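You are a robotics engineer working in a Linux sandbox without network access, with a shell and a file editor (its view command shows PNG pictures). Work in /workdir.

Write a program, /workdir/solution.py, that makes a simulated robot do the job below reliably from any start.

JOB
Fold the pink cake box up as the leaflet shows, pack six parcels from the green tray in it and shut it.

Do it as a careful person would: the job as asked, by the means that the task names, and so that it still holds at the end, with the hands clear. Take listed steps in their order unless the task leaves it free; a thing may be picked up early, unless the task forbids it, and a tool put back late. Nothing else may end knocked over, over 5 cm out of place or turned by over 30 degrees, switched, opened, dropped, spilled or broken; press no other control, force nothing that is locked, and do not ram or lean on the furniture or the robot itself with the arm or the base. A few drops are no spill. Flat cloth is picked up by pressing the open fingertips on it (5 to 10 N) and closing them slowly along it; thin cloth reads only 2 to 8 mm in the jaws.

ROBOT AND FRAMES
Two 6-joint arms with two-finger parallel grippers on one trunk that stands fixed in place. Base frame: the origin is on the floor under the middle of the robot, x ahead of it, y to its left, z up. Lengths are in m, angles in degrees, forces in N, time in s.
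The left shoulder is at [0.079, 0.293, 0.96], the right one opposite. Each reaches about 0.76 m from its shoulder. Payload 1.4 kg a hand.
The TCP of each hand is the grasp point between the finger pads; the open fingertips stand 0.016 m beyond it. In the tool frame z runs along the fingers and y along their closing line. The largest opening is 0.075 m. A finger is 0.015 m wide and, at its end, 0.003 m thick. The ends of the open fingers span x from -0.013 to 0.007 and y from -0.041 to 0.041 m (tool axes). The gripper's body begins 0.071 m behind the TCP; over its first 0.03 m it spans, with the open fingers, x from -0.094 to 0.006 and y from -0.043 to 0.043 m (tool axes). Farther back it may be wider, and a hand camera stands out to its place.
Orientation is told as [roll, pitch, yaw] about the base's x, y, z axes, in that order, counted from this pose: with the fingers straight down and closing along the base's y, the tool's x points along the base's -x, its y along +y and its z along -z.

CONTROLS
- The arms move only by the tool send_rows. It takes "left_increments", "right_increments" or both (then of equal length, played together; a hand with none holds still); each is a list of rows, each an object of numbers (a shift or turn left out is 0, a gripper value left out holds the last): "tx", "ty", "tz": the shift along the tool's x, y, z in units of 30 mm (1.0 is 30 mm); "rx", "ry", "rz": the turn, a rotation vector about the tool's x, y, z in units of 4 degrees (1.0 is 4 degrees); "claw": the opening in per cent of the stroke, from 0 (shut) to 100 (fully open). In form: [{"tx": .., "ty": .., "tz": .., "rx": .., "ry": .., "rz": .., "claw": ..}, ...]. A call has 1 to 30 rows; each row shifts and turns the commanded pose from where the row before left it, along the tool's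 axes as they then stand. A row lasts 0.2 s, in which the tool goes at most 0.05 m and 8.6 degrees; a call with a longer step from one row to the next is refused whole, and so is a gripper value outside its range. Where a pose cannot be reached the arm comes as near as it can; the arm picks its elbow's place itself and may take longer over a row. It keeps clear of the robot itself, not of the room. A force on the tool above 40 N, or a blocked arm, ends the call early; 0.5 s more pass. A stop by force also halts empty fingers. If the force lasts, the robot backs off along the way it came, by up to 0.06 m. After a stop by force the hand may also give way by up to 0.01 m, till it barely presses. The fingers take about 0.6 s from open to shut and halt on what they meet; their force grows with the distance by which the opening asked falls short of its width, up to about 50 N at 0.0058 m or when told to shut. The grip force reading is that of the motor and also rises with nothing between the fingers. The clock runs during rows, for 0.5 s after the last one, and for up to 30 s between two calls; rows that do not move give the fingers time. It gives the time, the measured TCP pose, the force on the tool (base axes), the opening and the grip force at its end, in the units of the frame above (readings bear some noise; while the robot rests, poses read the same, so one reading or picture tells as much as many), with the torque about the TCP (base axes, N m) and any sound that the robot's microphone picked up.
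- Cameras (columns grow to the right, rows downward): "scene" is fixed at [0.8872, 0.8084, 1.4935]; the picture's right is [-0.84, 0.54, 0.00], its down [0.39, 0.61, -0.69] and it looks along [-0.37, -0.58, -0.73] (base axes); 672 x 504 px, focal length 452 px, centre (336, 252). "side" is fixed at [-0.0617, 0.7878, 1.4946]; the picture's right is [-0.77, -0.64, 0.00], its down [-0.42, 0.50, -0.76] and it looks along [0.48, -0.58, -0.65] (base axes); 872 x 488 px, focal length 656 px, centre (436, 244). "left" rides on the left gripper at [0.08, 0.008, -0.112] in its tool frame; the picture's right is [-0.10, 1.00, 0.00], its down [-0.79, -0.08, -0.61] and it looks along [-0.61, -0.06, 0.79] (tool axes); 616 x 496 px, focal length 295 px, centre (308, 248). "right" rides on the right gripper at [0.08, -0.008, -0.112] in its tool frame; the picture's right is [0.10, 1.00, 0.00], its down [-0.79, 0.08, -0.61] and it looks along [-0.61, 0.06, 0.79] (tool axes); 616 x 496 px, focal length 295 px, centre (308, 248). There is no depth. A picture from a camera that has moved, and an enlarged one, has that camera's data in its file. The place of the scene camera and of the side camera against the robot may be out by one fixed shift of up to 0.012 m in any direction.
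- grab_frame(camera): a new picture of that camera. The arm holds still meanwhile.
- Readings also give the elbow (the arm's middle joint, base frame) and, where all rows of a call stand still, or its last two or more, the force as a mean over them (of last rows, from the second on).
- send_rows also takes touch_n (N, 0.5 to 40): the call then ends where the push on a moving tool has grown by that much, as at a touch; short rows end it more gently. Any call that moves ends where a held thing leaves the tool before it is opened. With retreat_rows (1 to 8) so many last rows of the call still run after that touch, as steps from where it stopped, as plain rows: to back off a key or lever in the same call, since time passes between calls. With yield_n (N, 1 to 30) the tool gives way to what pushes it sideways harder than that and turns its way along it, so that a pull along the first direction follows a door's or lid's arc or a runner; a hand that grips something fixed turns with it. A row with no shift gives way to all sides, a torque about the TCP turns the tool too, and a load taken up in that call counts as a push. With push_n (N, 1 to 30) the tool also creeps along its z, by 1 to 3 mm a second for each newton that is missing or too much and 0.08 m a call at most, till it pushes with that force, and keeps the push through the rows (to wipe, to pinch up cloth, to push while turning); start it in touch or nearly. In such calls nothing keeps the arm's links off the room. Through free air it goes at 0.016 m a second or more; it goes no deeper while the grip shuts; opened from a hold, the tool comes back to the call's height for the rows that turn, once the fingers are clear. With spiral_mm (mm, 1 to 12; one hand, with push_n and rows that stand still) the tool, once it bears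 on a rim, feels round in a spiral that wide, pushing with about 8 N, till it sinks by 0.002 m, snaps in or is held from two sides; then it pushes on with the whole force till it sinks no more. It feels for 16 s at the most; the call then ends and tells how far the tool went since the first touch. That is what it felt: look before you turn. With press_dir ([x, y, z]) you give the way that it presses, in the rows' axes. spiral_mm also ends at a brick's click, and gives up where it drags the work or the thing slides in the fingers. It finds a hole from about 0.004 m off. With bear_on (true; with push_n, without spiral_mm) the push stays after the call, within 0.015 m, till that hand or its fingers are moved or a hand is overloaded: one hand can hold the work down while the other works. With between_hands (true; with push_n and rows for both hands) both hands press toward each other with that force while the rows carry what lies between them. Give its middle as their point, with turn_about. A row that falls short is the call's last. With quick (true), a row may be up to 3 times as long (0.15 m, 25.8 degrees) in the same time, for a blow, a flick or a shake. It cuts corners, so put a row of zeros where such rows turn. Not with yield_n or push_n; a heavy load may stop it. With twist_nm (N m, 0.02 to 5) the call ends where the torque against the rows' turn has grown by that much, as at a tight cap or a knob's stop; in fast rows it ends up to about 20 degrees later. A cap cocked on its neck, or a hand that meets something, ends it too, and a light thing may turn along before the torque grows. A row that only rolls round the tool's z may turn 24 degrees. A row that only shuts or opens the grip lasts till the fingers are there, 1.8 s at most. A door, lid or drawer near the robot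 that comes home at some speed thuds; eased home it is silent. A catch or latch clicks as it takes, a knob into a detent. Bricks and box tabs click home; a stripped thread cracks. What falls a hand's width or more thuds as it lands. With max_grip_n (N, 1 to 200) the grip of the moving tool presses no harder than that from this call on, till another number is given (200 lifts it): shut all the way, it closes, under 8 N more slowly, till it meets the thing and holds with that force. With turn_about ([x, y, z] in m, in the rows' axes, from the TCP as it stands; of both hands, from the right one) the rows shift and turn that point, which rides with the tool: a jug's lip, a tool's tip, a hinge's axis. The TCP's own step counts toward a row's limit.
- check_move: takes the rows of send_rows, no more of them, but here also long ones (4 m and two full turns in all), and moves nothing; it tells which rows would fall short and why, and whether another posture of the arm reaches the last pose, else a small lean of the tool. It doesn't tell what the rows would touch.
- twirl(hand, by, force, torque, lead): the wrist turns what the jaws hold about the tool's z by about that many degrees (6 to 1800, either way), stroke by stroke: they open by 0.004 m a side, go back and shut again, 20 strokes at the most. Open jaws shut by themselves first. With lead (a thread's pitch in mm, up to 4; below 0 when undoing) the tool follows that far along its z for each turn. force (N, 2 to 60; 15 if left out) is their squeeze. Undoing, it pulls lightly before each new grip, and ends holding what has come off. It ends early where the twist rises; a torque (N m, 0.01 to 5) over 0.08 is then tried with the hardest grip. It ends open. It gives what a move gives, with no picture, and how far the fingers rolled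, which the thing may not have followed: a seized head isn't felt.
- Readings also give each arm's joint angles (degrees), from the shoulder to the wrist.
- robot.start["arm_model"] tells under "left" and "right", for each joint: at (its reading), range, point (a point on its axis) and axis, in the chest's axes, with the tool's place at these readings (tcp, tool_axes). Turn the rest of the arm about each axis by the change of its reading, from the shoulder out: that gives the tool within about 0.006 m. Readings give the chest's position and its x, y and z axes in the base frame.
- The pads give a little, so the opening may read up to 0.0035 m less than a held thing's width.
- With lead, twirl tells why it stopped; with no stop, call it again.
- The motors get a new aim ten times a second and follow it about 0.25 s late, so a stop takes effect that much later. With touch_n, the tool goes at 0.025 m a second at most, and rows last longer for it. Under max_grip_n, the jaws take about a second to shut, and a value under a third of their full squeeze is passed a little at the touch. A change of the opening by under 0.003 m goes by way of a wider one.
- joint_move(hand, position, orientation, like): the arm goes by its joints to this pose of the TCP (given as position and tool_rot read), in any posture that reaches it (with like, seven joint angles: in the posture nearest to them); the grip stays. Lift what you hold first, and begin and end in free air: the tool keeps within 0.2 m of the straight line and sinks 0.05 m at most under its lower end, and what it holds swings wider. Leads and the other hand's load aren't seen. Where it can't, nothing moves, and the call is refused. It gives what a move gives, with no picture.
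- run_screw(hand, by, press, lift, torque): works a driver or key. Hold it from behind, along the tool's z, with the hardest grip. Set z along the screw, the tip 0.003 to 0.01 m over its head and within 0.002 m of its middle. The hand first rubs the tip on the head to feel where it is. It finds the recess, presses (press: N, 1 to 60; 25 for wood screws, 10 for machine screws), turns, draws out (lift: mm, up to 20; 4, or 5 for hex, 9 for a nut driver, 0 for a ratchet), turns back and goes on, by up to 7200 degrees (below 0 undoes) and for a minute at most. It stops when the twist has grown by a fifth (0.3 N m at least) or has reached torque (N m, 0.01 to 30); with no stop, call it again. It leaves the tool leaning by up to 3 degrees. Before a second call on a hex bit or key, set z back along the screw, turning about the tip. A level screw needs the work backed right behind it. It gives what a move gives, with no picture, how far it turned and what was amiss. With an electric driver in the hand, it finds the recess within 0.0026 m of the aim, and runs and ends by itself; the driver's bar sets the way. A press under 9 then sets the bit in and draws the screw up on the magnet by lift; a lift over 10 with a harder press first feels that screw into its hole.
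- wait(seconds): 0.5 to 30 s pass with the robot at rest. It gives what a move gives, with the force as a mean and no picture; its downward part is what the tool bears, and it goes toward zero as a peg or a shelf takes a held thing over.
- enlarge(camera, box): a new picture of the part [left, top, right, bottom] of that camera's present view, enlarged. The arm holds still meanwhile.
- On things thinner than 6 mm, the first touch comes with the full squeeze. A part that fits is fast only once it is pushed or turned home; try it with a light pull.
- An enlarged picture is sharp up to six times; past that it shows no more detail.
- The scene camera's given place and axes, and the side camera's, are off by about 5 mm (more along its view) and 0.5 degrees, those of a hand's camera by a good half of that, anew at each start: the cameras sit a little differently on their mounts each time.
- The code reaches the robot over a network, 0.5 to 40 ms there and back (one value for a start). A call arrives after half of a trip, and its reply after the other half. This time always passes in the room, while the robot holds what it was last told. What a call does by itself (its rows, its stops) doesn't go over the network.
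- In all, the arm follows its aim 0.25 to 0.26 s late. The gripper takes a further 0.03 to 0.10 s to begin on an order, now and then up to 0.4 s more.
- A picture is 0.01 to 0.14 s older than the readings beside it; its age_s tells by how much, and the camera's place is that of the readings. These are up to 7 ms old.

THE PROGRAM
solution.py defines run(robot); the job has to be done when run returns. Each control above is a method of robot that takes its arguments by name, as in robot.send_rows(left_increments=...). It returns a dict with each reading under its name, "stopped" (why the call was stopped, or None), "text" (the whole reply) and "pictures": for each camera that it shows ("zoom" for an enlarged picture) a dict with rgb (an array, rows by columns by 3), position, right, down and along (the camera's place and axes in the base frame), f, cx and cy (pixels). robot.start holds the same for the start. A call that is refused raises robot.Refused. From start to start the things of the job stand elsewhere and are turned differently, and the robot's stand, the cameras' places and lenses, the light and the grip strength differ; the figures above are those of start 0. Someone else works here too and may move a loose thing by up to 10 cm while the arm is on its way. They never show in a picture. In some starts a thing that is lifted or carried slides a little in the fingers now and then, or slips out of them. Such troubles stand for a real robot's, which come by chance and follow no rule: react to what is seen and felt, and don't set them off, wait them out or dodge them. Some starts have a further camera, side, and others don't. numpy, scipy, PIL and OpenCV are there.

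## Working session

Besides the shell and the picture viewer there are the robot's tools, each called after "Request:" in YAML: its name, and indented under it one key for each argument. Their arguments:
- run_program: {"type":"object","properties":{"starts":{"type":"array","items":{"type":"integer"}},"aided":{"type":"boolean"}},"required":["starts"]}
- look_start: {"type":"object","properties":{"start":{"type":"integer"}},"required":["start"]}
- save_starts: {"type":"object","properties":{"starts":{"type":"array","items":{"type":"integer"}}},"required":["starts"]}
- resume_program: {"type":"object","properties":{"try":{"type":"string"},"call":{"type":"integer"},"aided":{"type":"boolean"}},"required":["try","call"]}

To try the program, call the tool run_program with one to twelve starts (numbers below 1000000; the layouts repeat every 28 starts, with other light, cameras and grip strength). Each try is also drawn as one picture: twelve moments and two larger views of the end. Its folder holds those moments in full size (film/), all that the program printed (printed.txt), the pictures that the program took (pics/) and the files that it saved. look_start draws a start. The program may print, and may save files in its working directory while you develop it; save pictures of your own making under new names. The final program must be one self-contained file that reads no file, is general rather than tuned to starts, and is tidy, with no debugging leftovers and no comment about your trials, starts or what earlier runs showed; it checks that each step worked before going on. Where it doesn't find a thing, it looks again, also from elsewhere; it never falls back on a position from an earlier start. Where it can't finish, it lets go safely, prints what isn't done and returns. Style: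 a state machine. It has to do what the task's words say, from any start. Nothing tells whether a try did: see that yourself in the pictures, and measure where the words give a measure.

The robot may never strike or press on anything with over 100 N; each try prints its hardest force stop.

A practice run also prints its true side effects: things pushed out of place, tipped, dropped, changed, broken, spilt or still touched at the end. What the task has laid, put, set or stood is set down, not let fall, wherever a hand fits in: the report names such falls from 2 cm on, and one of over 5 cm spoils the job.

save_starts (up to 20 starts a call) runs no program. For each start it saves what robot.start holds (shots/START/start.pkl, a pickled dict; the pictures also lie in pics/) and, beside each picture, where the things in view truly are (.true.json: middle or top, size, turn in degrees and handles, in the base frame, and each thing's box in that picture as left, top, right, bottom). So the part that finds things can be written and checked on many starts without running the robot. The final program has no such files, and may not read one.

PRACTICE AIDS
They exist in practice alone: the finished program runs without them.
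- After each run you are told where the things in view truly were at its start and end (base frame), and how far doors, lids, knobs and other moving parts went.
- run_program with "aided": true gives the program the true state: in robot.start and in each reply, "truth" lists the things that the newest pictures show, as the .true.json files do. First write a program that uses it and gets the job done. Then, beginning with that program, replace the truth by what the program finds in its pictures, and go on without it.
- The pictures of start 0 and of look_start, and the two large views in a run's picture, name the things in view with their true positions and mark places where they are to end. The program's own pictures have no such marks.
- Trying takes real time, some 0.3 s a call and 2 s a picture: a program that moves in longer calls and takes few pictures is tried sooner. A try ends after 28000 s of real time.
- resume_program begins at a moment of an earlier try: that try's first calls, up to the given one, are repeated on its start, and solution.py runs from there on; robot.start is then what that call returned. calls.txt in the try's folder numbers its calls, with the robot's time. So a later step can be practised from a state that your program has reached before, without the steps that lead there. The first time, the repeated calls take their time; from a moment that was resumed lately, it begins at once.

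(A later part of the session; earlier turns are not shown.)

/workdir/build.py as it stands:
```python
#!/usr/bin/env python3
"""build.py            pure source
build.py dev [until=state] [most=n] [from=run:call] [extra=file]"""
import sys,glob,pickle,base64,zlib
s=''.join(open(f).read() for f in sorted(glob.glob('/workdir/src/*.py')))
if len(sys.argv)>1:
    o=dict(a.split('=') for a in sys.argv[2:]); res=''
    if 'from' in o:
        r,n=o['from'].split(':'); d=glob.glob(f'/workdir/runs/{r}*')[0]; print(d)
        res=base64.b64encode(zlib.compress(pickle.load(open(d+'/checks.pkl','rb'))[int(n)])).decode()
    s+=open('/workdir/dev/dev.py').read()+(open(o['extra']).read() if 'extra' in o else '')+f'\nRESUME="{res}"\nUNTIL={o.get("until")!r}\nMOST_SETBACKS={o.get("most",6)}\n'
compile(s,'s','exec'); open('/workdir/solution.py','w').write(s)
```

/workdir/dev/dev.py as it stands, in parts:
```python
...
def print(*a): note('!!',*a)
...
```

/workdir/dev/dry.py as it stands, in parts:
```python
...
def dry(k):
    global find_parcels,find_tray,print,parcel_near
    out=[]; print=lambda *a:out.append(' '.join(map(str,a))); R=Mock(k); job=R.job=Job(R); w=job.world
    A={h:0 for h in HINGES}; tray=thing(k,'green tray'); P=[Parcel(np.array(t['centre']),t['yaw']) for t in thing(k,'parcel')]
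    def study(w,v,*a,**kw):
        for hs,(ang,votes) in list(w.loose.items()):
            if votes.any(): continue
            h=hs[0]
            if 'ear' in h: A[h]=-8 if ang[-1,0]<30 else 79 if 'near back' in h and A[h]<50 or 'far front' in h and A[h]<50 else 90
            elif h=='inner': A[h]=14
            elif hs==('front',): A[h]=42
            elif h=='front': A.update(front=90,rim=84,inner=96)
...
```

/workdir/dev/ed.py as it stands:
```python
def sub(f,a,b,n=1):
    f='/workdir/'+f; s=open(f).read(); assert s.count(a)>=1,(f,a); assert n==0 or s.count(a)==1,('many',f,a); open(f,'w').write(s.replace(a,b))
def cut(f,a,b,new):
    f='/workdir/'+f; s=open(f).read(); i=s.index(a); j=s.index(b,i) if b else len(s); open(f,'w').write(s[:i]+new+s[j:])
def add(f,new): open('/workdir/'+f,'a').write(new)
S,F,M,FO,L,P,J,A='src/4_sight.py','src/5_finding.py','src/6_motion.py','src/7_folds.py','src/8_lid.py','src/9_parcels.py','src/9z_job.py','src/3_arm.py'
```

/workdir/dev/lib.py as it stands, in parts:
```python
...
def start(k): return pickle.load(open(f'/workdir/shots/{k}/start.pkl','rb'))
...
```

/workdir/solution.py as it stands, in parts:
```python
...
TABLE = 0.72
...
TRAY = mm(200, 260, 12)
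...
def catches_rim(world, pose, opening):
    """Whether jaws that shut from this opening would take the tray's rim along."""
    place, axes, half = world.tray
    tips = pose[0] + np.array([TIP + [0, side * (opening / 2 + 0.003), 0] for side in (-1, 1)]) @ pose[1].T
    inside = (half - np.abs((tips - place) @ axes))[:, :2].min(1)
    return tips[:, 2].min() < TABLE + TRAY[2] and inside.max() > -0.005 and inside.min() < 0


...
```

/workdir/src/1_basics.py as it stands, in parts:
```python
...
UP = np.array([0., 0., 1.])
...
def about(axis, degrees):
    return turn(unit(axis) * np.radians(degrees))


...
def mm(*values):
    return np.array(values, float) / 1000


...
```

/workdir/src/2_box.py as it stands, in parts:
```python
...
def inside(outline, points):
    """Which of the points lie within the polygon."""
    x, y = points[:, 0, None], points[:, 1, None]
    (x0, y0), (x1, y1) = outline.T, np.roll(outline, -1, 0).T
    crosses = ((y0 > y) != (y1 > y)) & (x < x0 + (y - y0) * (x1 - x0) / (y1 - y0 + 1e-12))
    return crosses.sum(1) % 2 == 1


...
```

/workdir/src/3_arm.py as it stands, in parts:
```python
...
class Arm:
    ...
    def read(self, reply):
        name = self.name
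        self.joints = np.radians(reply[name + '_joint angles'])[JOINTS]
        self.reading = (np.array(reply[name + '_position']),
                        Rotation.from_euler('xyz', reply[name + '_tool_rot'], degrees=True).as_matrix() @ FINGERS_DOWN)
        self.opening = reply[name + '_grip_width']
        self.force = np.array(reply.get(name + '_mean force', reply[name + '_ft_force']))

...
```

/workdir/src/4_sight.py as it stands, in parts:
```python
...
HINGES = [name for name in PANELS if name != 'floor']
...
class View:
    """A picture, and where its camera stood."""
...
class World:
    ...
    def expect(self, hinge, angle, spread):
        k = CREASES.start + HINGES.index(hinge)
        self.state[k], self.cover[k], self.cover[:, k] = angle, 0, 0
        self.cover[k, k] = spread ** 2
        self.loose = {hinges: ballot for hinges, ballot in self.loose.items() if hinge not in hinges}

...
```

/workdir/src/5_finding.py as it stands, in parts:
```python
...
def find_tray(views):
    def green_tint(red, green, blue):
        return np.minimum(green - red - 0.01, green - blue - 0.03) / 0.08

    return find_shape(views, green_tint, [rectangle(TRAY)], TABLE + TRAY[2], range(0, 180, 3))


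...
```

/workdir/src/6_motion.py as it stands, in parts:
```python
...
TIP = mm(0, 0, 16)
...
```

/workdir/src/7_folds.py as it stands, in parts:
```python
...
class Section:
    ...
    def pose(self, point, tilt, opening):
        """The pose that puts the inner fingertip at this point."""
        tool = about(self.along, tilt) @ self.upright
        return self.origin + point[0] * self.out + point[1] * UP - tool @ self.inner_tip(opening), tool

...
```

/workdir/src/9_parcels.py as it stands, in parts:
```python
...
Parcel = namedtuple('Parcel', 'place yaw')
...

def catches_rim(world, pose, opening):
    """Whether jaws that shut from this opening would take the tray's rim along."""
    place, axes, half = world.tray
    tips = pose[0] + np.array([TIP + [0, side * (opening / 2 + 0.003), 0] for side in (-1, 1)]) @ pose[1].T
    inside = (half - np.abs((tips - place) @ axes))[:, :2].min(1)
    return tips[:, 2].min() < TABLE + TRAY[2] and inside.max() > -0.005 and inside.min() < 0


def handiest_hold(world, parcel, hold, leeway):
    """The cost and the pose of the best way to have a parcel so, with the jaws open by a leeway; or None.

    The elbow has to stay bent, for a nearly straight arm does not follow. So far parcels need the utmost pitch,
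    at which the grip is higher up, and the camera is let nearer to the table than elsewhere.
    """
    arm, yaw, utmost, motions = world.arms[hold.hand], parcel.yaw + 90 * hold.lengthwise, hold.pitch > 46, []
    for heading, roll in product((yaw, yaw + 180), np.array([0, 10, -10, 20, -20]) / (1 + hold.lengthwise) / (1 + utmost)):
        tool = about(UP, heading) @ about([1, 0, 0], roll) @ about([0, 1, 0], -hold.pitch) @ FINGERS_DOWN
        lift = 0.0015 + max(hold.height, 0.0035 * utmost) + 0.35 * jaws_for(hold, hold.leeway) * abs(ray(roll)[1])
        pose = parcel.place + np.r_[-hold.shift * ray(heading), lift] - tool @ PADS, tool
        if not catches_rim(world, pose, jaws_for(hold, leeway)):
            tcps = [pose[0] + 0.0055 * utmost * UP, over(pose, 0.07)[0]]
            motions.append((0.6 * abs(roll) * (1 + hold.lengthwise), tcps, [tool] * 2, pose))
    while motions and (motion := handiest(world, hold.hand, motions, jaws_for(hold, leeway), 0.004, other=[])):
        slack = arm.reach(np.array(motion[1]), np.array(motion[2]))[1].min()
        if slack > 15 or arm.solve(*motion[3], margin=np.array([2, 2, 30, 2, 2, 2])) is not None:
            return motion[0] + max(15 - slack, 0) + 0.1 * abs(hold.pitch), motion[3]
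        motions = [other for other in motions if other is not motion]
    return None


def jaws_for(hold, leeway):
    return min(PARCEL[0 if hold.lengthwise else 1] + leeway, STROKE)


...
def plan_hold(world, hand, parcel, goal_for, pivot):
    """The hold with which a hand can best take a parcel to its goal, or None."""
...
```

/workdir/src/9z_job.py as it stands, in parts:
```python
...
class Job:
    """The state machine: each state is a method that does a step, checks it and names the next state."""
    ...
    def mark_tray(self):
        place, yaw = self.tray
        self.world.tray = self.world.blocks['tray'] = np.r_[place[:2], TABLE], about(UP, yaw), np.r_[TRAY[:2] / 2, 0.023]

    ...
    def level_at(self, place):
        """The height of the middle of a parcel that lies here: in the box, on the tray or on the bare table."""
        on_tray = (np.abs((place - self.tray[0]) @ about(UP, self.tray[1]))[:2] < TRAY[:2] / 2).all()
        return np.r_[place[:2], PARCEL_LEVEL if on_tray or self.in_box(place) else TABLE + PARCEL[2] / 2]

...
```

```bash
cd /workdir; python3 - <<'E'
exec(open('/workdir/dev/ed.py').read())
sub(P,'''def catches_rim(world, pose, opening):
    """Whether jaws that shut from this opening would take the tray's rim along."""
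    place, axes, half = world.tray
    tips = pose[0] + np.array([TIP + [0, side * (opening / 2 + 0.003), 0] for side in (-1, 1)]) @ pose[1].T
''','''def catches_rim(world, pose, hold):
    """Whether the jaws would take the tray's rim along with a parcel."""
    place, axes, half = world.tray
    tips = pose[0] + np.array([TIP + [0, side * (jaws_for(hold, 0.022) / 2 + 0.003), 0] for side in (-1, 1)]) @ pose[1].T
''')
sub(P,"inside.max() > -0.005 and inside.min() < 0","inside.min() < -0.004 < inside.max()")
sub(P,"catches_rim(world, pose, jaws_for(hold, leeway))","catches_rim(world, pose, hold)")
E
./build.py; sed -i "s/tray=thing(k,'green tray'); //" dev/dry.py
cat > /tmp/p4.py <<'E'
import os; os.environ['OMP_NUM_THREADS']=os.environ['OPENBLAS_NUM_THREADS']='1'
exec(open('/workdir/dev/lib.py').read())
class R: start=start(13); Refused=KeyError
j=Job(R); w=j.world; own=[View(w,c,R.start['pictures'][c]) for c in('scene','left','right')]
*j.tray,_=find_tray(own); j.mark_tray(); w.box_lie=np.array([.409,.215,-10]); w.table_edge=.3; w.blocks={}
for h in HINGES: w.expect(h,{'near wing':94,'far wing':94,'rim':84,'inner':96,'back':40,'lid':4,'tuck':60}.get(h,90),2)
c,yaw=j.tray; print(c,yaw); ax=about(UP,yaw)
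for name,off,py in (('out',(0,152,0),0),('out2',(0,-152,0),0),('in rim',(0,108,0),0),('corner',(63,108,0),0),('corner2',(-63,-108,0),0),('mid',(47,78,0),0),('out end',(0,165,0),90)):
    p=Parcel(j.level_at(c+ax@mm(*off)),yaw+py); t=time.time()
    print(name,p.place.round(3),plan_hold(w,'right',p,j.goal_for,24),round(time.time()-t,1))
E
python3 /tmp/p4.py & python3 dev/dry.py 23 24; wait
```

```text
[ 0.58 -0.18  0.73] 21
out [ 0.53 -0.04  0.73] Hold(hand='right', pitch=0, shift=0, lengthwise=True, leeway=0.012, height=0) 0.1
out2 [ 0.63 -0.33  0.73] Hold(hand='right', pitch=36, shift=0, lengthwise=False, leeway=0.022, height=0.009) 0.6
in rim [ 0.54 -0.08  0.73] Hold(hand='right', pitch=50, shift=0, lengthwise=False, leeway=0.022, height=0) 0.1
corner [ 0.6  -0.06  0.73] Hold(hand='right', pitch=50, shift=0, lengthwise=False, leeway=0.022, height=0) 0.1
corner2 [ 0.56 -0.31  0.73] Hold(hand='right', pitch=50, shift=0, lengthwise=False, leeway=0.022, height=0) 0.1
mid [ 0.6  -0.1   0.73] Hold(hand='right', pitch=24, shift=0, lengthwise=False, leeway=0.022, height=0) 0.4
out end [ 0.52 -0.03  0.73] Hold(hand='right', pitch=0, shift=0, lengthwise=False, leeway=0.022, height=0) 0.2
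23: [550 255  36] [440 256  36] [453 251 -15] r24 l0 r24 l0 r50L l0 r24 l0 r24 l0 r46L l0 | done t=1097 calls 568 pics 124 cpu 24
24: [475 180  -6] [388 203  -6] [400 220  -8] r12 l0 r12 l0 r12 l0 r12 l0 r12 l0 r12 l0 | done t=1080 calls 566 pics 124 cpu 27
```

```bash
cd /workdir; python3 - <<'E'
exec(open('/workdir/dev/ed.py').read())
sub(P,"    return tips[:, 2].min() < TABLE + TRAY[2] and","    lowest = tips[:, 2].min() - 0.008 * abs(pose[1][2, 0])\n    return lowest < TABLE + TRAY[2] and")
E
./build.py; python3 /tmp/p4.py & python3 dev/dry.py 23 13; wait; python3 -m pyflakes solution.py 2>/dev/null; grep -n "propping" solution.py; cp solution.py bak/solution_084.py; cp -r src bak/src_084
```

```text
[ 0.58 -0.18  0.73] 21
out [ 0.53 -0.04  0.73] Hold(hand='right', pitch=0, shift=0, lengthwise=True, leeway=0.012, height=0) 0.2
out2 [ 0.63 -0.33  0.73] None 0.3
in rim [ 0.54 -0.08  0.73] Hold(hand='right', pitch=12, shift=0, lengthwise=True, leeway=0.012, height=0) 0.4
corner [ 0.6  -0.06  0.73] Hold(hand='right', pitch=36, shift=0, lengthwise=False, leeway=0.022, height=0.009) 0.2
corner2 [ 0.56 -0.31  0.73] Hold(hand='right', pitch=12, shift=0, lengthwise=True, leeway=0.012, height=0) 0.5
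mid [ 0.6  -0.1   0.73] Hold(hand='right', pitch=24, shift=0, lengthwise=False, leeway=0.022, height=0) 0.4
out end [ 0.52 -0.03  0.73] Hold(hand='right', pitch=0, shift=0, lengthwise=False, leeway=0.022, height=0) 0.1
23: [550 255  36] [440 256  36] [453 251 -15] r24 l0 r24 l0 r50L l0 r24 l0 r24 l0 r46L l0 | done t=1097 calls 568 pics 124 cpu 28
13: [500 185  33] [390 202  33] [403 221  -8] r12 l0 r24 l0 r12 l0 r24 l0 r12 l0 r24 l0 | done t=1091 calls 567 pics 124 cpu 30
```

Request:
run_program:
  starts: [248,253,254,256,257,258,261,265,266,270,272,277]

```text
start 248: the program ran to its end; ended at 1432 s after 844 calls; force stops 0; side effects: none; picture: runs/085_start248/film.png
truly, at the start (base frame, m): pink cake box middle [0.459, 0.185, 0.721], turned -6.0 degrees; parcel middle [0.5, -0.338, 0.733], turned 38.0 degrees; pink cake box inside top [0.459, 0.187, 0.723], turned -6.0 degrees; parcel middle [0.454, -0.274, 0.733], turned 33.0 degrees; parcel middle [0.486, -0.156, 0.733], turned 32.0 degrees; parcel middle [0.409, -0.211, 0.733], turned 37.0 degrees; parcel middle [0.531, -0.22, 0.733], turned 40.0 degrees; parcel middle [0.576, -0.283, 0.733], turned 31.0 degrees; pink cake box left front ear middle [0.329, 0.085, 0.721], turned to -0.0 degrees (shut 90.0, open 0.0); pink cake box left side middle [0.34, 0.197, 0.721], turned to 0.0 degrees (shut 90.0, open 0.0); pink cake box inner wall middle [0.442, 0.019, 0.721], turned to -0.0 degrees (shut 90.0, open 0.0); pink cake box wall top middle [0.445, 0.046, 0.721], turned to -0.0 degrees (shut 90.0, open 0.0); pink cake box front wall middle [0.448, 0.074, 0.721], turned to -0.0 degrees (shut 90.0, open 0.0); pink cake box left back ear middle [0.351, 0.307, 0.721], turned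 to 0.0 degrees (shut 90.0, open 0.0); pink cake box right front ear middle [0.566, 0.061, 0.721], turned to -0.0 degrees (shut 90.0, open 0.0); pink cake box back wall middle [0.469, 0.296, 0.721], turned to -0.0 degrees (shut 90.0, open 0.0)
truly, at the end (base frame, m): pink cake box middle [0.404, 0.231, 0.721], turned -6.0 degrees; parcel middle [0.46, 0.267, 0.732], turned 85.0 degrees; pink cake box inside top [0.404, 0.233, 0.723], turned -6.0 degrees; parcel middle [0.357, 0.277, 0.732], turned 84.0 degrees; parcel middle [0.408, 0.271, 0.732], turned 84.0 degrees; parcel middle [0.452, 0.196, 0.732], turned -96.0 degrees; parcel middle [0.35, 0.205, 0.732], turned -96.0 degrees; parcel middle [0.403, 0.203, 0.732], turned -96.0 degrees; pink cake box left back ear middle [0.345, 0.32, 0.746], turned to 89.6 degrees (shut 90.0, open 0.0); pink cake box back wall middle [0.413, 0.318, 0.746], turned to 87.6 degrees (shut 90.0, open 0.0); pink cake box left lid wing middle [0.316, 0.244, 0.749], turned to 92.7 degrees (shut 90.0, open 0.0); pink cake box left side middle [0.31, 0.24, 0.746], turned to 89.6 degrees (shut 90.0, open 0.0); pink cake box lid middle [0.405, 0.238, 0.768], turned to 94.3 degrees (shut 90.0, open 0.0); pink cake box right back ear middle [0.479, 0.307, 0.746], turned to 89.7 degrees (shut 90.0, open 0.0); pink cake box left front ear middle [0.331, 0.154, 0.746], turned to 89.6 degrees (shut 90.0, open 0.0); green tray middle [0.493, -0.247, 0.726], turned 35.0 degrees
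truly, parts that move: pink cake box left front ear turns from 90 (shut) to 0 (open) degrees: -0 at the start, -30.9 to 155.6 on the way, 89.6 at the end; pink cake box left side turns from 90 (shut) to 0 (open) degrees: 0 at the start, 0 to 149.2 on the way, 89.6 at the end; pink cake box inner wall turns from 90 (shut) to 0 (open) degrees: -0 at the start, -0 to 109.7 on the way, 94.6 at the end; pink cake box wall top turns from 90 (shut) to 0 (open) degrees: -0 at the start, -0.3 to 98.5 on the way, 84.6 at the end; pink cake box front wall turns from 90 (shut) to 0 (open) degrees: -0 at the start, -1.9 to 90.6 on the way, 89.4 at the end; pink cake box left back ear turns from 90 (shut) to 0 (open) degrees: 0 at the start, -31.4 to 155.7 on the way, 89.6 at the end; pink cake box right front ear turns from 90 (shut) to 0 (open) degrees: -0 at the start, -27.4 to 156.1 on the way, 89.6 at the end; pink cake box back wall turns from 90 (shut) to 0 (open) degrees: -0 at the start, -0.9 to 90.5 on the way, 87.6 at the end
Trying to fold the side walls: the far wall is lower than it seemed
Trying to fold the lid's flaps: the box is not where it was

start 253: the program ran to its end; ended at 1624 s after 928 calls; force stops 0; side effects: none; picture: runs/085_start253/film.png
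truly, at the start (base frame, m): pink cake box middle [0.459, 0.176, 0.721], turned -11.0 degrees; parcel middle [0.403, -0.224, 0.733], turned -142.0 degrees; pink cake box inside top [0.46, 0.177, 0.723], turned -11.0 degrees; parcel middle [0.36, -0.158, 0.733], turned -151.0 degrees; parcel middle [0.524, -0.238, 0.733], turned -145.0 degrees; parcel middle [0.439, -0.107, 0.733], turned -144.0 degrees; parcel middle [0.445, -0.289, 0.733], turned -150.0 degrees; parcel middle [0.481, -0.172, 0.733], turned -149.0 degrees; pink cake box left front ear middle [0.321, 0.089, 0.721], turned to -0.0 degrees (shut 90.0, open 0.0); pink cake box wall top middle [0.432, 0.039, 0.721], turned to -0.0 degrees (shut 90.0, open 0.0); pink cake box inner wall middle [0.427, 0.012, 0.721], turned to -0.0 degrees (shut 90.0, open 0.0); pink cake box front wall middle [0.437, 0.066, 0.721], turned to -0.0 degrees (shut 90.0, open 0.0); green tray middle [0.442, -0.198, 0.726], turned -147.0 degrees; pink cake box left side middle [0.343, 0.199, 0.721], turned to 0.0 degrees (shut 90.0, open 0.0); pink cake box right front ear middle [0.554, 0.042, 0.721], turned to -0.0 degrees (shut 90.0, open 0.0); pink cake box left back ear middle [0.365, 0.308, 0.721], turned to 0.0 degrees (shut 90.0, open 0.0)
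truly, at the end (base frame, m): pink cake box middle [0.393, 0.212, 0.721], turned -6.0 degrees; parcel middle [0.451, 0.248, 0.732], turned -96.0 degrees; pink cake box inside top [0.394, 0.214, 0.723], turned -6.0 degrees; parcel middle [0.345, 0.258, 0.732], turned -95.0 degrees; parcel middle [0.397, 0.252, 0.732], turned -95.0 degrees; parcel middle [0.443, 0.179, 0.732], turned 85.0 degrees; parcel middle [0.338, 0.189, 0.732], turned 84.0 degrees; parcel middle [0.389, 0.184, 0.732], turned 84.0 degrees; pink cake box left back ear middle [0.335, 0.301, 0.746], turned to 90.4 degrees (shut 90.0, open 0.0); pink cake box back wall middle [0.402, 0.299, 0.746], turned to 88.1 degrees (shut 90.0, open 0.0); pink cake box left lid wing middle [0.306, 0.225, 0.749], turned to 94.4 degrees (shut 90.0, open 0.0); pink cake box left side middle [0.299, 0.221, 0.746], turned to 89.5 degrees (shut 90.0, open 0.0); pink cake box lid middle [0.394, 0.218, 0.768], turned to 93.6 degrees (shut 90.0, open 0.0); pink cake box right back ear middle [0.468, 0.288, 0.746], turned to 90.5 degrees (shut 90.0, open 0.0); pink cake box left front ear middle [0.32, 0.135, 0.746], turned to 89.6 degrees (shut 90.0, open 0.0); green tray middle [0.442, -0.198, 0.726], turned -147.0 degrees
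truly, parts that move: pink cake box left front ear turns from 90 (shut) to 0 (open) degrees: -0 at the start, -23.8 to 156 on the way, 89.6 at the end; pink cake box wall top turns from 90 (shut) to 0 (open) degrees: -0 at the start, -0.2 to 98.6 on the way, 80.1 at the end; pink cake box inner wall turns from 90 (shut) to 0 (open) degrees: -0 at the start, -0 to 109.2 on the way, 98.9 at the end; pink cake box front wall turns from 90 (shut) to 0 (open) degrees: -0 at the start, -2.1 to 90.6 on the way, 89.5 at the end; pink cake box left side turns from 90 (shut) to 0 (open) degrees: 0 at the start, 0 to 146.5 on the way, 89.5 at the end; pink cake box right front ear turns from 90 (shut) to 0 (open) degrees: -0 at the start, -28.5 to 156.4 on the way, 89.6 at the end; pink cake box left back ear turns from 90 (shut) to 0 (open) degrees: 0 at the start, -24.1 to 155.5 on the way, 90.4 at the end; pink cake box right side turns from 90 (shut) to 0 (open) degrees: 0 at the start, 0 to 148.6 on the way, 89.5 at the end
Trying to pack the parcels: a parcel was missed or slipped
Trying to pack the parcels: a parcel was missed or slipped
Trying to pack the parcels: a parcel was missed or slipped

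start 254: the program ran to its end; ended at 1556 s after 906 calls; force stops 1, the hardest at 40 N; side effects: none; picture: runs/085_start254/film.png
truly, at the start (base frame, m): pink cake box middle [0.454, 0.184, 0.721], turned -11.0 degrees; parcel middle [0.332, -0.168, 0.733], turned -112.0 degrees; pink cake box inside top [0.454, 0.185, 0.723], turned -11.0 degrees; parcel middle [0.435, -0.103, 0.733], turned -110.0 degrees; parcel middle [0.406, -0.193, 0.733], turned -103.0 degrees; parcel middle [0.479, -0.217, 0.733], turned -111.0 degrees; parcel middle [0.509, -0.128, 0.733], turned -106.0 degrees; parcel middle [0.361, -0.079, 0.733], turned -105.0 degrees; pink cake box left front ear middle [0.315, 0.096, 0.721], turned to -0.0 degrees (shut 90.0, open 0.0); green tray middle [0.42, -0.148, 0.726], turned -108.0 degrees; pink cake box left side middle [0.337, 0.207, 0.721], turned to 0.0 degrees (shut 90.0, open 0.0); pink cake box wall top middle [0.427, 0.047, 0.721], turned to -0.0 degrees (shut 90.0, open 0.0); pink cake box inner wall middle [0.422, 0.02, 0.721], turned to -0.0 degrees (shut 90.0, open 0.0); pink cake box front wall middle [0.432, 0.074, 0.721], turned to -0.0 degrees (shut 90.0, open 0.0); pink cake box left back ear middle [0.358, 0.315, 0.721], turned to 0.0 degrees (shut 90.0, open 0.0); pink cake box right front ear middle [0.549, 0.05, 0.721], turned to -0.0 degrees (shut 90.0, open 0.0)
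truly, at the end (base frame, m): pink cake box middle [0.412, 0.215, 0.721], turned -7.0 degrees; parcel middle [0.469, 0.246, 0.732], turned -97.0 degrees; pink cake box inside top [0.412, 0.216, 0.723], turned -7.0 degrees; parcel middle [0.366, 0.261, 0.732], turned -97.0 degrees; parcel middle [0.417, 0.256, 0.732], turned -97.0 degrees; parcel middle [0.46, 0.181, 0.732], turned 83.0 degrees; parcel middle [0.359, 0.195, 0.732], turned 83.0 degrees; parcel middle [0.413, 0.189, 0.732], turned 84.0 degrees; pink cake box left back ear middle [0.356, 0.306, 0.746], turned to 89.7 degrees (shut 90.0, open 0.0); pink cake box back wall middle [0.423, 0.302, 0.746], turned to 87.6 degrees (shut 90.0, open 0.0); pink cake box left lid wing middle [0.324, 0.23, 0.749], turned to 92.2 degrees (shut 90.0, open 0.0); pink cake box left side middle [0.318, 0.227, 0.746], turned to 89.6 degrees (shut 90.0, open 0.0); pink cake box lid middle [0.413, 0.222, 0.768], turned to 94.3 degrees (shut 90.0, open 0.0); pink cake box right back ear middle [0.489, 0.289, 0.746], turned to 89.7 degrees (shut 90.0, open 0.0); pink cake box left front ear middle [0.337, 0.14, 0.746], turned to 89.6 degrees (shut 90.0, open 0.0); pink cake box wall top middle [0.402, 0.132, 0.771], turned to 84.0 degrees (shut 90.0, open 0.0)
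truly, parts that move: pink cake box left front ear turns from 90 (shut) to 0 (open) degrees: -0 at the start, -27.8 to 156 on the way, 89.6 at the end; pink cake box left side turns from 90 (shut) to 0 (open) degrees: 0 at the start, 0 to 148.1 on the way, 89.6 at the end; pink cake box wall top turns from 90 (shut) to 0 (open) degrees: -0 at the start, -0.3 to 98.6 on the way, 84 at the end; pink cake box inner wall turns from 90 (shut) to 0 (open) degrees: -0 at the start, -0 to 109.3 on the way, 95.1 at the end; pink cake box front wall turns from 90 (shut) to 0 (open) degrees: -0 at the start, -1.5 to 90.6 on the way, 89.4 at the end; pink cake box left back ear turns from 90 (shut) to 0 (open) degrees: 0 at the start, -27.8 to 155.5 on the way, 89.7 at the end; pink cake box right front ear turns from 90 (shut) to 0 (open) degrees: -0 at the start, -27.8 to 155.4 on the way, 89.6 at the end; pink cake box back wall turns from 90 (shut) to 0 (open) degrees: -0 at the start, -0.3 to 90.5 on the way, 87.6 at the end
Trying to fold the side walls: the near wall does not stay upright
Trying to pack the parcels: the right hand was stopped on its way (stopped in row 2 (right hand): the held thing left the tool; the commanded pose is now the measured one)

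start 256: the program ran to its end; ended at 1472 s after 844 calls; force stops 1, the hardest at 40 N; side effects: none; picture: runs/085_start256/film.png
truly, at the start (base frame, m): pink cake box middle [0.453, 0.014, 0.721], turned -5.0 degrees; parcel middle [0.469, -0.346, 0.733], turned 95.0 degrees; pink cake box inside top [0.453, 0.016, 0.723], turned -5.0 degrees; parcel middle [0.38, -0.262, 0.733], turned 94.0 degrees; parcel middle [0.534, -0.243, 0.733], turned 93.0 degrees; parcel middle [0.546, -0.336, 0.733], turned 100.0 degrees; parcel middle [0.457, -0.252, 0.733], turned 102.0 degrees; parcel middle [0.392, -0.355, 0.733], turned 99.0 degrees; green tray middle [0.463, -0.299, 0.726], turned 97.0 degrees; pink cake box left side middle [0.334, 0.025, 0.721], turned to 0.0 degrees (shut 90.0, open 0.0); pink cake box left front ear middle [0.324, -0.087, 0.721], turned to -0.0 degrees (shut 90.0, open 0.0); pink cake box inner wall middle [0.438, -0.152, 0.721], turned to -0.0 degrees (shut 90.0, open 0.0); pink cake box left back ear middle [0.344, 0.135, 0.721], turned to 0.0 degrees (shut 90.0, open 0.0); pink cake box wall top middle [0.44, -0.124, 0.721], turned to -0.0 degrees (shut 90.0, open 0.0); pink cake box front wall middle [0.443, -0.096, 0.721], turned to -0.0 degrees (shut 90.0, open 0.0); pink cake box back wall middle [0.462, 0.125, 0.721], turned to -0.0 degrees (shut 90.0, open 0.0)
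truly, at the end (base frame, m): pink cake box middle [0.409, 0.218, 0.721], turned -9.0 degrees; parcel middle [0.466, 0.251, 0.732], turned -99.0 degrees; pink cake box inside top [0.41, 0.219, 0.723], turned -9.0 degrees; parcel middle [0.368, 0.265, 0.732], turned 81.0 degrees; parcel middle [0.416, 0.258, 0.732], turned 80.0 degrees; parcel middle [0.456, 0.181, 0.732], turned 81.0 degrees; parcel middle [0.355, 0.199, 0.732], turned 80.0 degrees; pink cake box left back ear middle [0.356, 0.31, 0.746], turned to 89.7 degrees (shut 90.0, open 0.0); pink cake box back wall middle [0.423, 0.304, 0.746], turned to 87.6 degrees (shut 90.0, open 0.0); pink cake box left lid wing middle [0.323, 0.236, 0.748], turned to 94.6 degrees (shut 90.0, open 0.0); pink cake box left side middle [0.316, 0.232, 0.746], turned to 89.7 degrees (shut 90.0, open 0.0); pink cake box lid middle [0.41, 0.225, 0.767], turned to 94.7 degrees (shut 90.0, open 0.0); green tray middle [0.463, -0.299, 0.726], turned 97.0 degrees; pink cake box right back ear middle [0.488, 0.29, 0.746], turned to 89.7 degrees (shut 90.0, open 0.0); pink cake box left front ear middle [0.332, 0.145, 0.746], turned to 89.6 degrees (shut 90.0, open 0.0); pink cake box wall top middle [0.396, 0.135, 0.771], turned to 84.1 degrees (shut 90.0, open 0.0)
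truly, parts that move: pink cake box left side turns from 90 (shut) to 0 (open) degrees: 0 at the start, 0 to 148.5 on the way, 89.7 at the end; pink cake box left front ear turns from 90 (shut) to 0 (open) degrees: -0 at the start, -28.4 to 155.8 on the way, 89.6 at the end; pink cake box inner wall turns from 90 (shut) to 0 (open) degrees: -0 at the start, -0 to 109.8 on the way, 95 at the end; pink cake box left back ear turns from 90 (shut) to 0 (open) degrees: 0 at the start, -28.9 to 155.3 on the way, 89.7 at the end; pink cake box wall top turns from 90 (shut) to 0 (open) degrees: -0 at the start, -0.3 to 97.9 on the way, 84.1 at the end; pink cake box front wall turns from 90 (shut) to 0 (open) degrees: -0 at the start, -1.9 to 90.5 on the way, 89.4 at the end; pink cake box back wall turns from 90 (shut) to 0 (open) degrees: -0 at the start, -0.3 to 90.5 on the way, 87.6 at the end; pink cake box left lid wing turns from 90 (shut) to 0 (open) degrees: 0 at the start, 0 to 159.3 on the way, 94.6 at the end
Trying to pack the parcels: a parcel is not where it was

start 257: the program ran to its end; ended at 1403 s after 804 calls; force stops 0; side effects: none; picture: runs/085_start257/film.png
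truly, at the start (base frame, m): pink cake box middle [0.504, 0.245, 0.721], turned 14.0 degrees; parcel middle [0.542, -0.203, 0.733], turned -20.0 degrees; pink cake box inside top [0.503, 0.246, 0.723], turned 14.0 degrees; parcel middle [0.564, -0.128, 0.733], turned -11.0 degrees; parcel middle [0.474, -0.102, 0.733], turned -18.0 degrees; parcel middle [0.452, -0.176, 0.733], turned -13.0 degrees; parcel middle [0.495, -0.027, 0.733], turned -14.0 degrees; parcel middle [0.586, -0.053, 0.733], turned -19.0 degrees; pink cake box left front ear middle [0.416, 0.107, 0.721], turned to -0.0 degrees (shut 90.0, open 0.0); pink cake box left side middle [0.388, 0.216, 0.721], turned to 0.0 degrees (shut 90.0, open 0.0); pink cake box left back ear middle [0.361, 0.323, 0.721], turned to 0.0 degrees (shut 90.0, open 0.0); pink cake box front wall middle [0.531, 0.137, 0.721], turned to -0.0 degrees (shut 90.0, open 0.0); pink cake box wall top middle [0.538, 0.11, 0.721], turned to -0.0 degrees (shut 90.0, open 0.0); pink cake box inner wall middle [0.544, 0.083, 0.721], turned to -0.0 degrees (shut 90.0, open 0.0); pink cake box back wall middle [0.477, 0.353, 0.721], turned to -0.0 degrees (shut 90.0, open 0.0); green tray middle [0.519, -0.115, 0.726], turned -16.0 degrees
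truly, at the end (base frame, m): pink cake box middle [0.408, 0.218, 0.721], turned -10.0 degrees; parcel middle [0.468, 0.25, 0.732], turned 79.0 degrees; pink cake box inside top [0.409, 0.22, 0.723], turned -10.0 degrees; parcel middle [0.364, 0.269, 0.732], turned 79.0 degrees; parcel middle [0.416, 0.259, 0.732], turned 79.0 degrees; parcel middle [0.455, 0.179, 0.732], turned -101.0 degrees; parcel middle [0.353, 0.2, 0.732], turned -101.0 degrees; parcel middle [0.406, 0.191, 0.732], turned -102.0 degrees; pink cake box left back ear middle [0.358, 0.313, 0.746], turned to 89.4 degrees (shut 90.0, open 0.0); pink cake box back wall middle [0.424, 0.305, 0.746], turned to 87.6 degrees (shut 90.0, open 0.0); pink cake box left lid wing middle [0.323, 0.239, 0.748], turned to 95.6 degrees (shut 90.0, open 0.0); pink cake box left side middle [0.315, 0.236, 0.746], turned to 89.7 degrees (shut 90.0, open 0.0); pink cake box lid middle [0.41, 0.225, 0.767], turned to 94.7 degrees (shut 90.0, open 0.0); pink cake box right back ear middle [0.49, 0.288, 0.746], turned to 89.9 degrees (shut 90.0, open 0.0); pink cake box left front ear middle [0.329, 0.148, 0.746], turned to 89.6 degrees (shut 90.0, open 0.0); pink cake box wall top middle [0.393, 0.136, 0.771], turned to 80.6 degrees (shut 90.0, open 0.0)
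truly, parts that move: pink cake box left front ear turns from 90 (shut) to 0 (open) degrees: -0 at the start, -25.7 to 156.1 on the way, 89.6 at the end; pink cake box left side turns from 90 (shut) to 0 (open) degrees: 0 at the start, 0 to 147.2 on the way, 89.7 at the end; pink cake box left back ear turns from 90 (shut) to 0 (open) degrees: 0 at the start, -26 to 155.6 on the way, 89.4 at the end; pink cake box front wall turns from 90 (shut) to 0 (open) degrees: -0 at the start, -9.3 to 90.6 on the way, 89.5 at the end; pink cake box wall top turns from 90 (shut) to 0 (open) degrees: -0 at the start, -0.3 to 98.2 on the way, 80.6 at the end; pink cake box inner wall turns from 90 (shut) to 0 (open) degrees: -0 at the start, -0 to 109.3 on the way, 98.5 at the end; pink cake box back wall turns from 90 (shut) to 0 (open) degrees: -0 at the start, -0.4 to 90.5 on the way, 87.6 at the end; pink cake box left lid wing turns from 90 (shut) to 0 (open) degrees: 0 at the start, 0 to 160.8 on the way, 95.6 at the end

start 258: the program ran to its end; ended at 1454 s after 833 calls; force stops 1, the hardest at 40 N; side effects: none; picture: runs/085_start258/film.png
truly, at the start (base frame, m): pink cake box middle [0.482, 0.17, 0.721], turned -11.0 degrees; parcel middle [0.381, -0.371, 0.733], turned -24.0 degrees; pink cake box inside top [0.483, 0.172, 0.723], turned -11.0 degrees; parcel middle [0.434, -0.224, 0.733], turned -23.0 degrees; parcel middle [0.407, -0.298, 0.733], turned -15.0 degrees; parcel middle [0.345, -0.193, 0.733], turned -18.0 degrees; parcel middle [0.292, -0.34, 0.733], turned -17.0 degrees; parcel middle [0.319, -0.266, 0.733], turned -22.0 degrees; pink cake box left front ear middle [0.344, 0.083, 0.721], turned to -0.0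 degrees (shut 90.0, open 0.0); green tray middle [0.363, -0.282, 0.726], turned -20.0 degrees; pink cake box inner wall middle [0.45, 0.007, 0.721], turned to -0.0 degrees (shut 90.0, open 0.0); pink cake box wall top middle [0.455, 0.034, 0.721], turned to -0.0 degrees (shut 90.0, open 0.0); pink cake box front wall middle [0.461, 0.061, 0.721], turned to -0.0 degrees (shut 90.0, open 0.0); pink cake box left side middle [0.365, 0.193, 0.721], turned to 0.0 degrees (shut 90.0, open 0.0); pink cake box left back ear middle [0.387, 0.302, 0.721], turned to 0.0 degrees (shut 90.0, open 0.0); pink cake box right front ear middle [0.577, 0.037, 0.721], turned to -0.0 degrees (shut 90.0, open 0.0)
truly, at the end (base frame, m): pink cake box middle [0.419, 0.231, 0.721], turned -12.0 degrees; parcel middle [0.479, 0.262, 0.732], turned 79.0 degrees; pink cake box inside top [0.419, 0.232, 0.723], turned -12.0 degrees; parcel middle [0.378, 0.28, 0.732], turned 78.0 degrees; parcel middle [0.429, 0.269, 0.732], turned 78.0 degrees; parcel middle [0.464, 0.19, 0.732], turned -102.0 degrees; parcel middle [0.36, 0.212, 0.732], turned -101.0 degrees; parcel middle [0.415, 0.201, 0.732], turned -102.0 degrees; pink cake box left back ear middle [0.369, 0.325, 0.746], turned to 90.4 degrees (shut 90.0, open 0.0); pink cake box left lid wing middle [0.332, 0.252, 0.748], turned to 93.6 degrees (shut 90.0, open 0.0); pink cake box left side middle [0.326, 0.249, 0.746], turned to 89.6 degrees (shut 90.0, open 0.0); pink cake box back wall middle [0.436, 0.316, 0.746], turned to 87.8 degrees (shut 90.0, open 0.0); green tray middle [0.363, -0.282, 0.726], turned -20.0 degrees; pink cake box lid middle [0.42, 0.237, 0.767], turned to 94.3 degrees (shut 90.0, open 0.0); pink cake box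 right back ear middle [0.501, 0.298, 0.746], turned to 90.4 degrees (shut 90.0, open 0.0); pink cake box left front ear middle [0.338, 0.162, 0.746], turned to 89.6 degrees (shut 90.0, open 0.0)
truly, parts that move: pink cake box left front ear turns from 90 (shut) to 0 (open) degrees: -0 at the start, -28.7 to 156.1 on the way, 89.6 at the end; pink cake box inner wall turns from 90 (shut) to 0 (open) degrees: -0 at the start, -0 to 106.7 on the way, 98.2 at the end; pink cake box wall top turns from 90 (shut) to 0 (open) degrees: -0 at the start, -0.3 to 97.6 on the way, 80.9 at the end; pink cake box front wall turns from 90 (shut) to 0 (open) degrees: -0 at the start, -2.4 to 90.6 on the way, 89.5 at the end; pink cake box left side turns from 90 (shut) to 0 (open) degrees: 0 at the start, 0 to 148.6 on the way, 89.6 at the end; pink cake box left back ear turns from 90 (shut) to 0 (open) degrees: 0 at the start, -29.1 to 155.5 on the way, 90.4 at the end; pink cake box right front ear turns from 90 (shut) to 0 (open) degrees: -0 at the start, -39.7 to 156 on the way, 89.6 at the end; pink cake box back wall turns from 90 (shut) to 0 (open) degrees: -0 at the start, -0.5 to 90.5 on the way, 87.8 at the end
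Trying to pack the parcels: a parcel is not where it was

start 261: the program ran to its end; ended at 1366 s after 797 calls; force stops 0; side effects: none; picture: runs/085_start261/film.png
truly, at the start (base frame, m): pink cake box middle [0.481, 0.121, 0.721], turned 20.0 degrees; parcel middle [0.572, -0.372, 0.733], turned 170.0 degrees; pink cake box inside top [0.48, 0.122, 0.723], turned 20.0 degrees; parcel middle [0.588, -0.296, 0.733], turned 166.0 degrees; parcel middle [0.604, -0.22, 0.733], turned 171.0 degrees; parcel middle [0.496, -0.276, 0.733], turned 173.0 degrees; parcel middle [0.512, -0.2, 0.733], turned 164.0 degrees; parcel middle [0.48, -0.353, 0.733], turned 165.0 degrees; pink cake box left side middle [0.369, 0.08, 0.721], turned to 0.0 degrees (shut 90.0, open 0.0); pink cake box left front ear middle [0.408, -0.026, 0.721], turned to -0.0 degrees (shut 90.0, open 0.0); pink cake box left back ear middle [0.331, 0.184, 0.721], turned to 0.0 degrees (shut 90.0, open 0.0); pink cake box front wall middle [0.519, 0.016, 0.721], turned to -0.0 degrees (shut 90.0, open 0.0); pink cake box back wall middle [0.443, 0.225, 0.721], turned to -0.0 degrees (shut 90.0, open 0.0); pink cake box wall top middle [0.529, -0.01, 0.721], turned to -0.0 degrees (shut 90.0, open 0.0); pink cake box left lid wing middle [0.303, 0.291, 0.721], turned to 0.0 degrees (shut 90.0, open 0.0); pink cake box inner wall middle [0.538, -0.036, 0.721], turned to -0.0 degrees (shut 90.0, open 0.0)
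truly, at the end (base frame, m): pink cake box middle [0.412, 0.211, 0.721], turned -11.0 degrees; parcel middle [0.473, 0.243, 0.732], turned -100.0 degrees; parcel middle [0.368, 0.26, 0.732], turned -101.0 degrees; parcel middle [0.42, 0.25, 0.732], turned -101.0 degrees; parcel middle [0.459, 0.173, 0.732], turned 80.0 degrees; parcel middle [0.357, 0.192, 0.732], turned 80.0 degrees; parcel middle [0.409, 0.184, 0.732], turned 80.0 degrees; pink cake box left back ear middle [0.361, 0.305, 0.746], turned to 89.5 degrees (shut 90.0, open 0.0); pink cake box back wall middle [0.428, 0.297, 0.746], turned to 88.1 degrees (shut 90.0, open 0.0); pink cake box left lid wing middle [0.325, 0.232, 0.748], turned to 92.2 degrees (shut 90.0, open 0.0); pink cake box left side middle [0.319, 0.229, 0.746], turned to 89.6 degrees (shut 90.0, open 0.0); pink cake box lid middle [0.413, 0.217, 0.767], turned to 94.2 degrees (shut 90.0, open 0.0); pink cake box right back ear middle [0.493, 0.28, 0.746], turned to 90.5 degrees (shut 90.0, open 0.0); pink cake box left front ear middle [0.332, 0.141, 0.746], turned to 89.6 degrees (shut 90.0, open 0.0); pink cake box wall top middle [0.396, 0.129, 0.771], turned to 80.5 degrees (shut 90.0, open 0.0); pink cake box right lid wing middle [0.498, 0.199, 0.748], turned to 99.0 degrees (shut 90.0, open 0.0)
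truly, parts that move: pink cake box left side turns from 90 (shut) to 0 (open) degrees: 0 at the start, 0 to 145.9 on the way, 89.6 at the end; pink cake box left front ear turns from 90 (shut) to 0 (open) degrees: -0 at the start, -22.2 to 156.4 on the way, 89.6 at the end; pink cake box left back ear turns from 90 (shut) to 0 (open) degrees: 0 at the start, -22.5 to 155.5 on the way, 89.5 at the end; pink cake box front wall turns from 90 (shut) to 0 (open) degrees: -0 at the start, -1.7 to 90.6 on the way, 89.5 at the end; pink cake box back wall turns from 90 (shut) to 0 (open) degrees: -0 at the start, -1.2 to 90.5 on the way, 88.1 at the end; pink cake box wall top turns from 90 (shut) to 0 (open) degrees: -0 at the start, -0.3 to 97.6 on the way, 80.5 at the end; pink cake box left lid wing turns from 90 (shut) to 0 (open) degrees: 0 at the start, 0 to 155.5 on the way, 92.2 at the end; pink cake box inner wall turns from 90 (shut) to 0 (open) degrees: -0 at the start, -0 to 109.1 on the way, 98.6 at the end

start 265: the program ran to its end; ended at 1317 s after 760 calls; force stops 0; side effects: none; picture: runs/085_start265/film.png
truly, at the start (base frame, m): pink cake box middle [0.495, 0.188, 0.721], turned 33.0 degrees; parcel middle [0.588, -0.098, 0.733], turned 17.0 degrees; pink cake box inside top [0.494, 0.189, 0.723], turned 33.0 degrees; parcel middle [0.615, -0.171, 0.733], turned 25.0 degrees; parcel middle [0.5, -0.131, 0.733], turned 22.0 degrees; parcel middle [0.554, -0.277, 0.733], turned 23.0 degrees; parcel middle [0.527, -0.204, 0.733], turned 18.0 degrees; parcel middle [0.642, -0.245, 0.733], turned 16.0 degrees; pink cake box left side middle [0.395, 0.123, 0.721], turned to 0.0 degrees (shut 90.0, open 0.0); pink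 cake box left back ear middle [0.335, 0.216, 0.721], turned to 0.0 degrees (shut 90.0, open 0.0); pink cake box left front ear middle [0.456, 0.029, 0.721], turned to -0.0 degrees (shut 90.0, open 0.0); pink cake box back wall middle [0.435, 0.281, 0.721], turned to -0.0 degrees (shut 90.0, open 0.0); pink cake box left lid wing middle [0.284, 0.314, 0.721], turned to 0.0 degrees (shut 90.0, open 0.0); pink cake box front wall middle [0.555, 0.094, 0.721], turned to -0.0 degrees (shut 90.0, open 0.0); pink cake box wall top middle [0.57, 0.071, 0.721], turned to -0.0 degrees (shut 90.0, open 0.0); pink cake box lid middle [0.377, 0.37, 0.721], turned to -0.0 degrees (shut 90.0, open 0.0)
truly, at the end (base frame, m): pink cake box middle [0.401, 0.217, 0.721], turned -11.0 degrees; parcel middle [0.46, 0.248, 0.732], turned 79.0 degrees; pink cake box inside top [0.401, 0.219, 0.723], turned -11.0 degrees; parcel middle [0.358, 0.267, 0.732], turned 78.0 degrees; parcel middle [0.409, 0.258, 0.732], turned 79.0 degrees; parcel middle [0.447, 0.179, 0.732], turned -101.0 degrees; parcel middle [0.344, 0.197, 0.732], turned -100.0 degrees; parcel middle [0.394, 0.187, 0.732], turned -101.0 degrees; pink cake box left back ear middle [0.351, 0.312, 0.746], turned to 89.5 degrees (shut 90.0, open 0.0); pink cake box back wall middle [0.417, 0.303, 0.746], turned to 87.8 degrees (shut 90.0, open 0.0); pink cake box left lid wing middle [0.314, 0.238, 0.748], turned to 91.5 degrees (shut 90.0, open 0.0); pink cake box left side middle [0.308, 0.235, 0.746], turned to 89.7 degrees (shut 90.0, open 0.0); pink cake box lid middle [0.402, 0.224, 0.767], turned to 94.4 degrees (shut 90.0, open 0.0); pink cake box right back ear middle [0.483, 0.286, 0.746], turned to 90.0 degrees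 (shut 90.0, open 0.0); pink cake box left front ear middle [0.321, 0.147, 0.746], turned to 89.6 degrees (shut 90.0, open 0.0); pink cake box wall top middle [0.385, 0.135, 0.771], turned to 88.5 degrees (shut 90.0, open 0.0)
truly, parts that move: pink cake box left side turns from 90 (shut) to 0 (open) degrees: 0 at the start, 0 to 148.5 on the way, 89.7 at the end; pink cake box left back ear turns from 90 (shut) to 0 (open) degrees: 0 at the start, -28.9 to 155.8 on the way, 89.5 at the end; pink cake box left front ear turns from 90 (shut) to 0 (open) degrees: -0 at the start, -28.4 to 156.1 on the way, 89.6 at the end; pink cake box back wall turns from 90 (shut) to 0 (open) degrees: -0 at the start, -0.3 to 90.5 on the way, 87.8 at the end; pink cake box left lid wing turns from 90 (shut) to 0 (open) degrees: 0 at the start, 0 to 154.5 on the way, 91.5 at the end; pink cake box front wall turns from 90 (shut) to 0 (open) degrees: -0 at the start, -1.7 to 90.5 on the way, 89.4 at the end; pink cake box wall top turns from 90 (shut) to 0 (open) degrees: -0 at the start, -0.3 to 98.4 on the way, 88.5 at the end; pink cake box lid turns from 90 (shut) to 0 (open) degrees: -0 at the start, -0.1 to 94.4 on the way, 94.4 at the end

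start 266: the program ran to its end; ended at 1552 s after 917 calls; force stops 0; side effects: none; picture: runs/085_start266/film.png
truly, at the start (base frame, m): pink cake box middle [0.518, 0.198, 0.721], turned 15.0 degrees; parcel middle [0.466, -0.211, 0.733], turned 103.0 degrees; pink cake box inside top [0.517, 0.2, 0.723], turned 15.0 degrees; parcel middle [0.391, -0.231, 0.733], turned 107.0 degrees; parcel middle [0.541, -0.19, 0.733], turned 108.0 degrees; parcel middle [0.441, -0.12, 0.733], turned 110.0 degrees; parcel middle [0.366, -0.141, 0.733], turned 102.0 degrees; parcel middle [0.516, -0.099, 0.733], turned 101.0 degrees; green tray middle [0.454, -0.165, 0.726], turned 105.0 degrees; pink cake box left side middle [0.402, 0.168, 0.721], turned to 0.0 degrees (shut 90.0, open 0.0); pink cake box left front ear middle [0.432, 0.059, 0.721], turned to -0.0 degrees (shut 90.0, open 0.0); pink cake box left back ear middle [0.374, 0.275, 0.721], turned to 0.0 degrees (shut 90.0, open 0.0); pink cake box inner wall middle [0.561, 0.037, 0.721], turned to -0.0 degrees (shut 90.0, open 0.0); pink cake box front wall middle [0.546, 0.091, 0.721], turned to -0.0 degrees (shut 90.0, open 0.0); pink cake box wall top middle [0.553, 0.064, 0.721], turned to -0.0 degrees (shut 90.0, open 0.0); pink cake box left lid wing middle [0.355, 0.383, 0.721], turned to 0.0 degrees (shut 90.0, open 0.0)
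truly, at the end (base frame, m): pink cake box middle [0.415, 0.21, 0.721], turned -8.0 degrees; parcel middle [0.473, 0.246, 0.732], turned 84.0 degrees; pink cake box inside top [0.415, 0.212, 0.723], turned -8.0 degrees; parcel middle [0.371, 0.259, 0.732], turned 81.0 degrees; parcel middle [0.421, 0.252, 0.732], turned 82.0 degrees; parcel middle [0.463, 0.176, 0.732], turned 82.0 degrees; parcel middle [0.359, 0.189, 0.732], turned -99.0 degrees; parcel middle [0.412, 0.182, 0.732], turned 82.0 degrees; pink cake box left back ear middle [0.36, 0.302, 0.746], turned to 89.5 degrees (shut 90.0, open 0.0); pink cake box back wall middle [0.427, 0.297, 0.746], turned to 87.8 degrees (shut 90.0, open 0.0); pink cake box left lid wing middle [0.328, 0.227, 0.749], turned to 95.6 degrees (shut 90.0, open 0.0); pink cake box left side middle [0.321, 0.223, 0.746], turned to 89.6 degrees (shut 90.0, open 0.0); pink cake box lid middle [0.416, 0.217, 0.768], turned to 94.0 degrees (shut 90.0, open 0.0); pink cake box right back ear middle [0.493, 0.283, 0.746], turned to 89.8 degrees (shut 90.0, open 0.0); pink cake box left front ear middle [0.338, 0.137, 0.746], turned to 89.6 degrees (shut 90.0, open 0.0); pink cake box wall top middle [0.403, 0.127, 0.771], turned to 80.3 degrees (shut 90.0, open 0.0)
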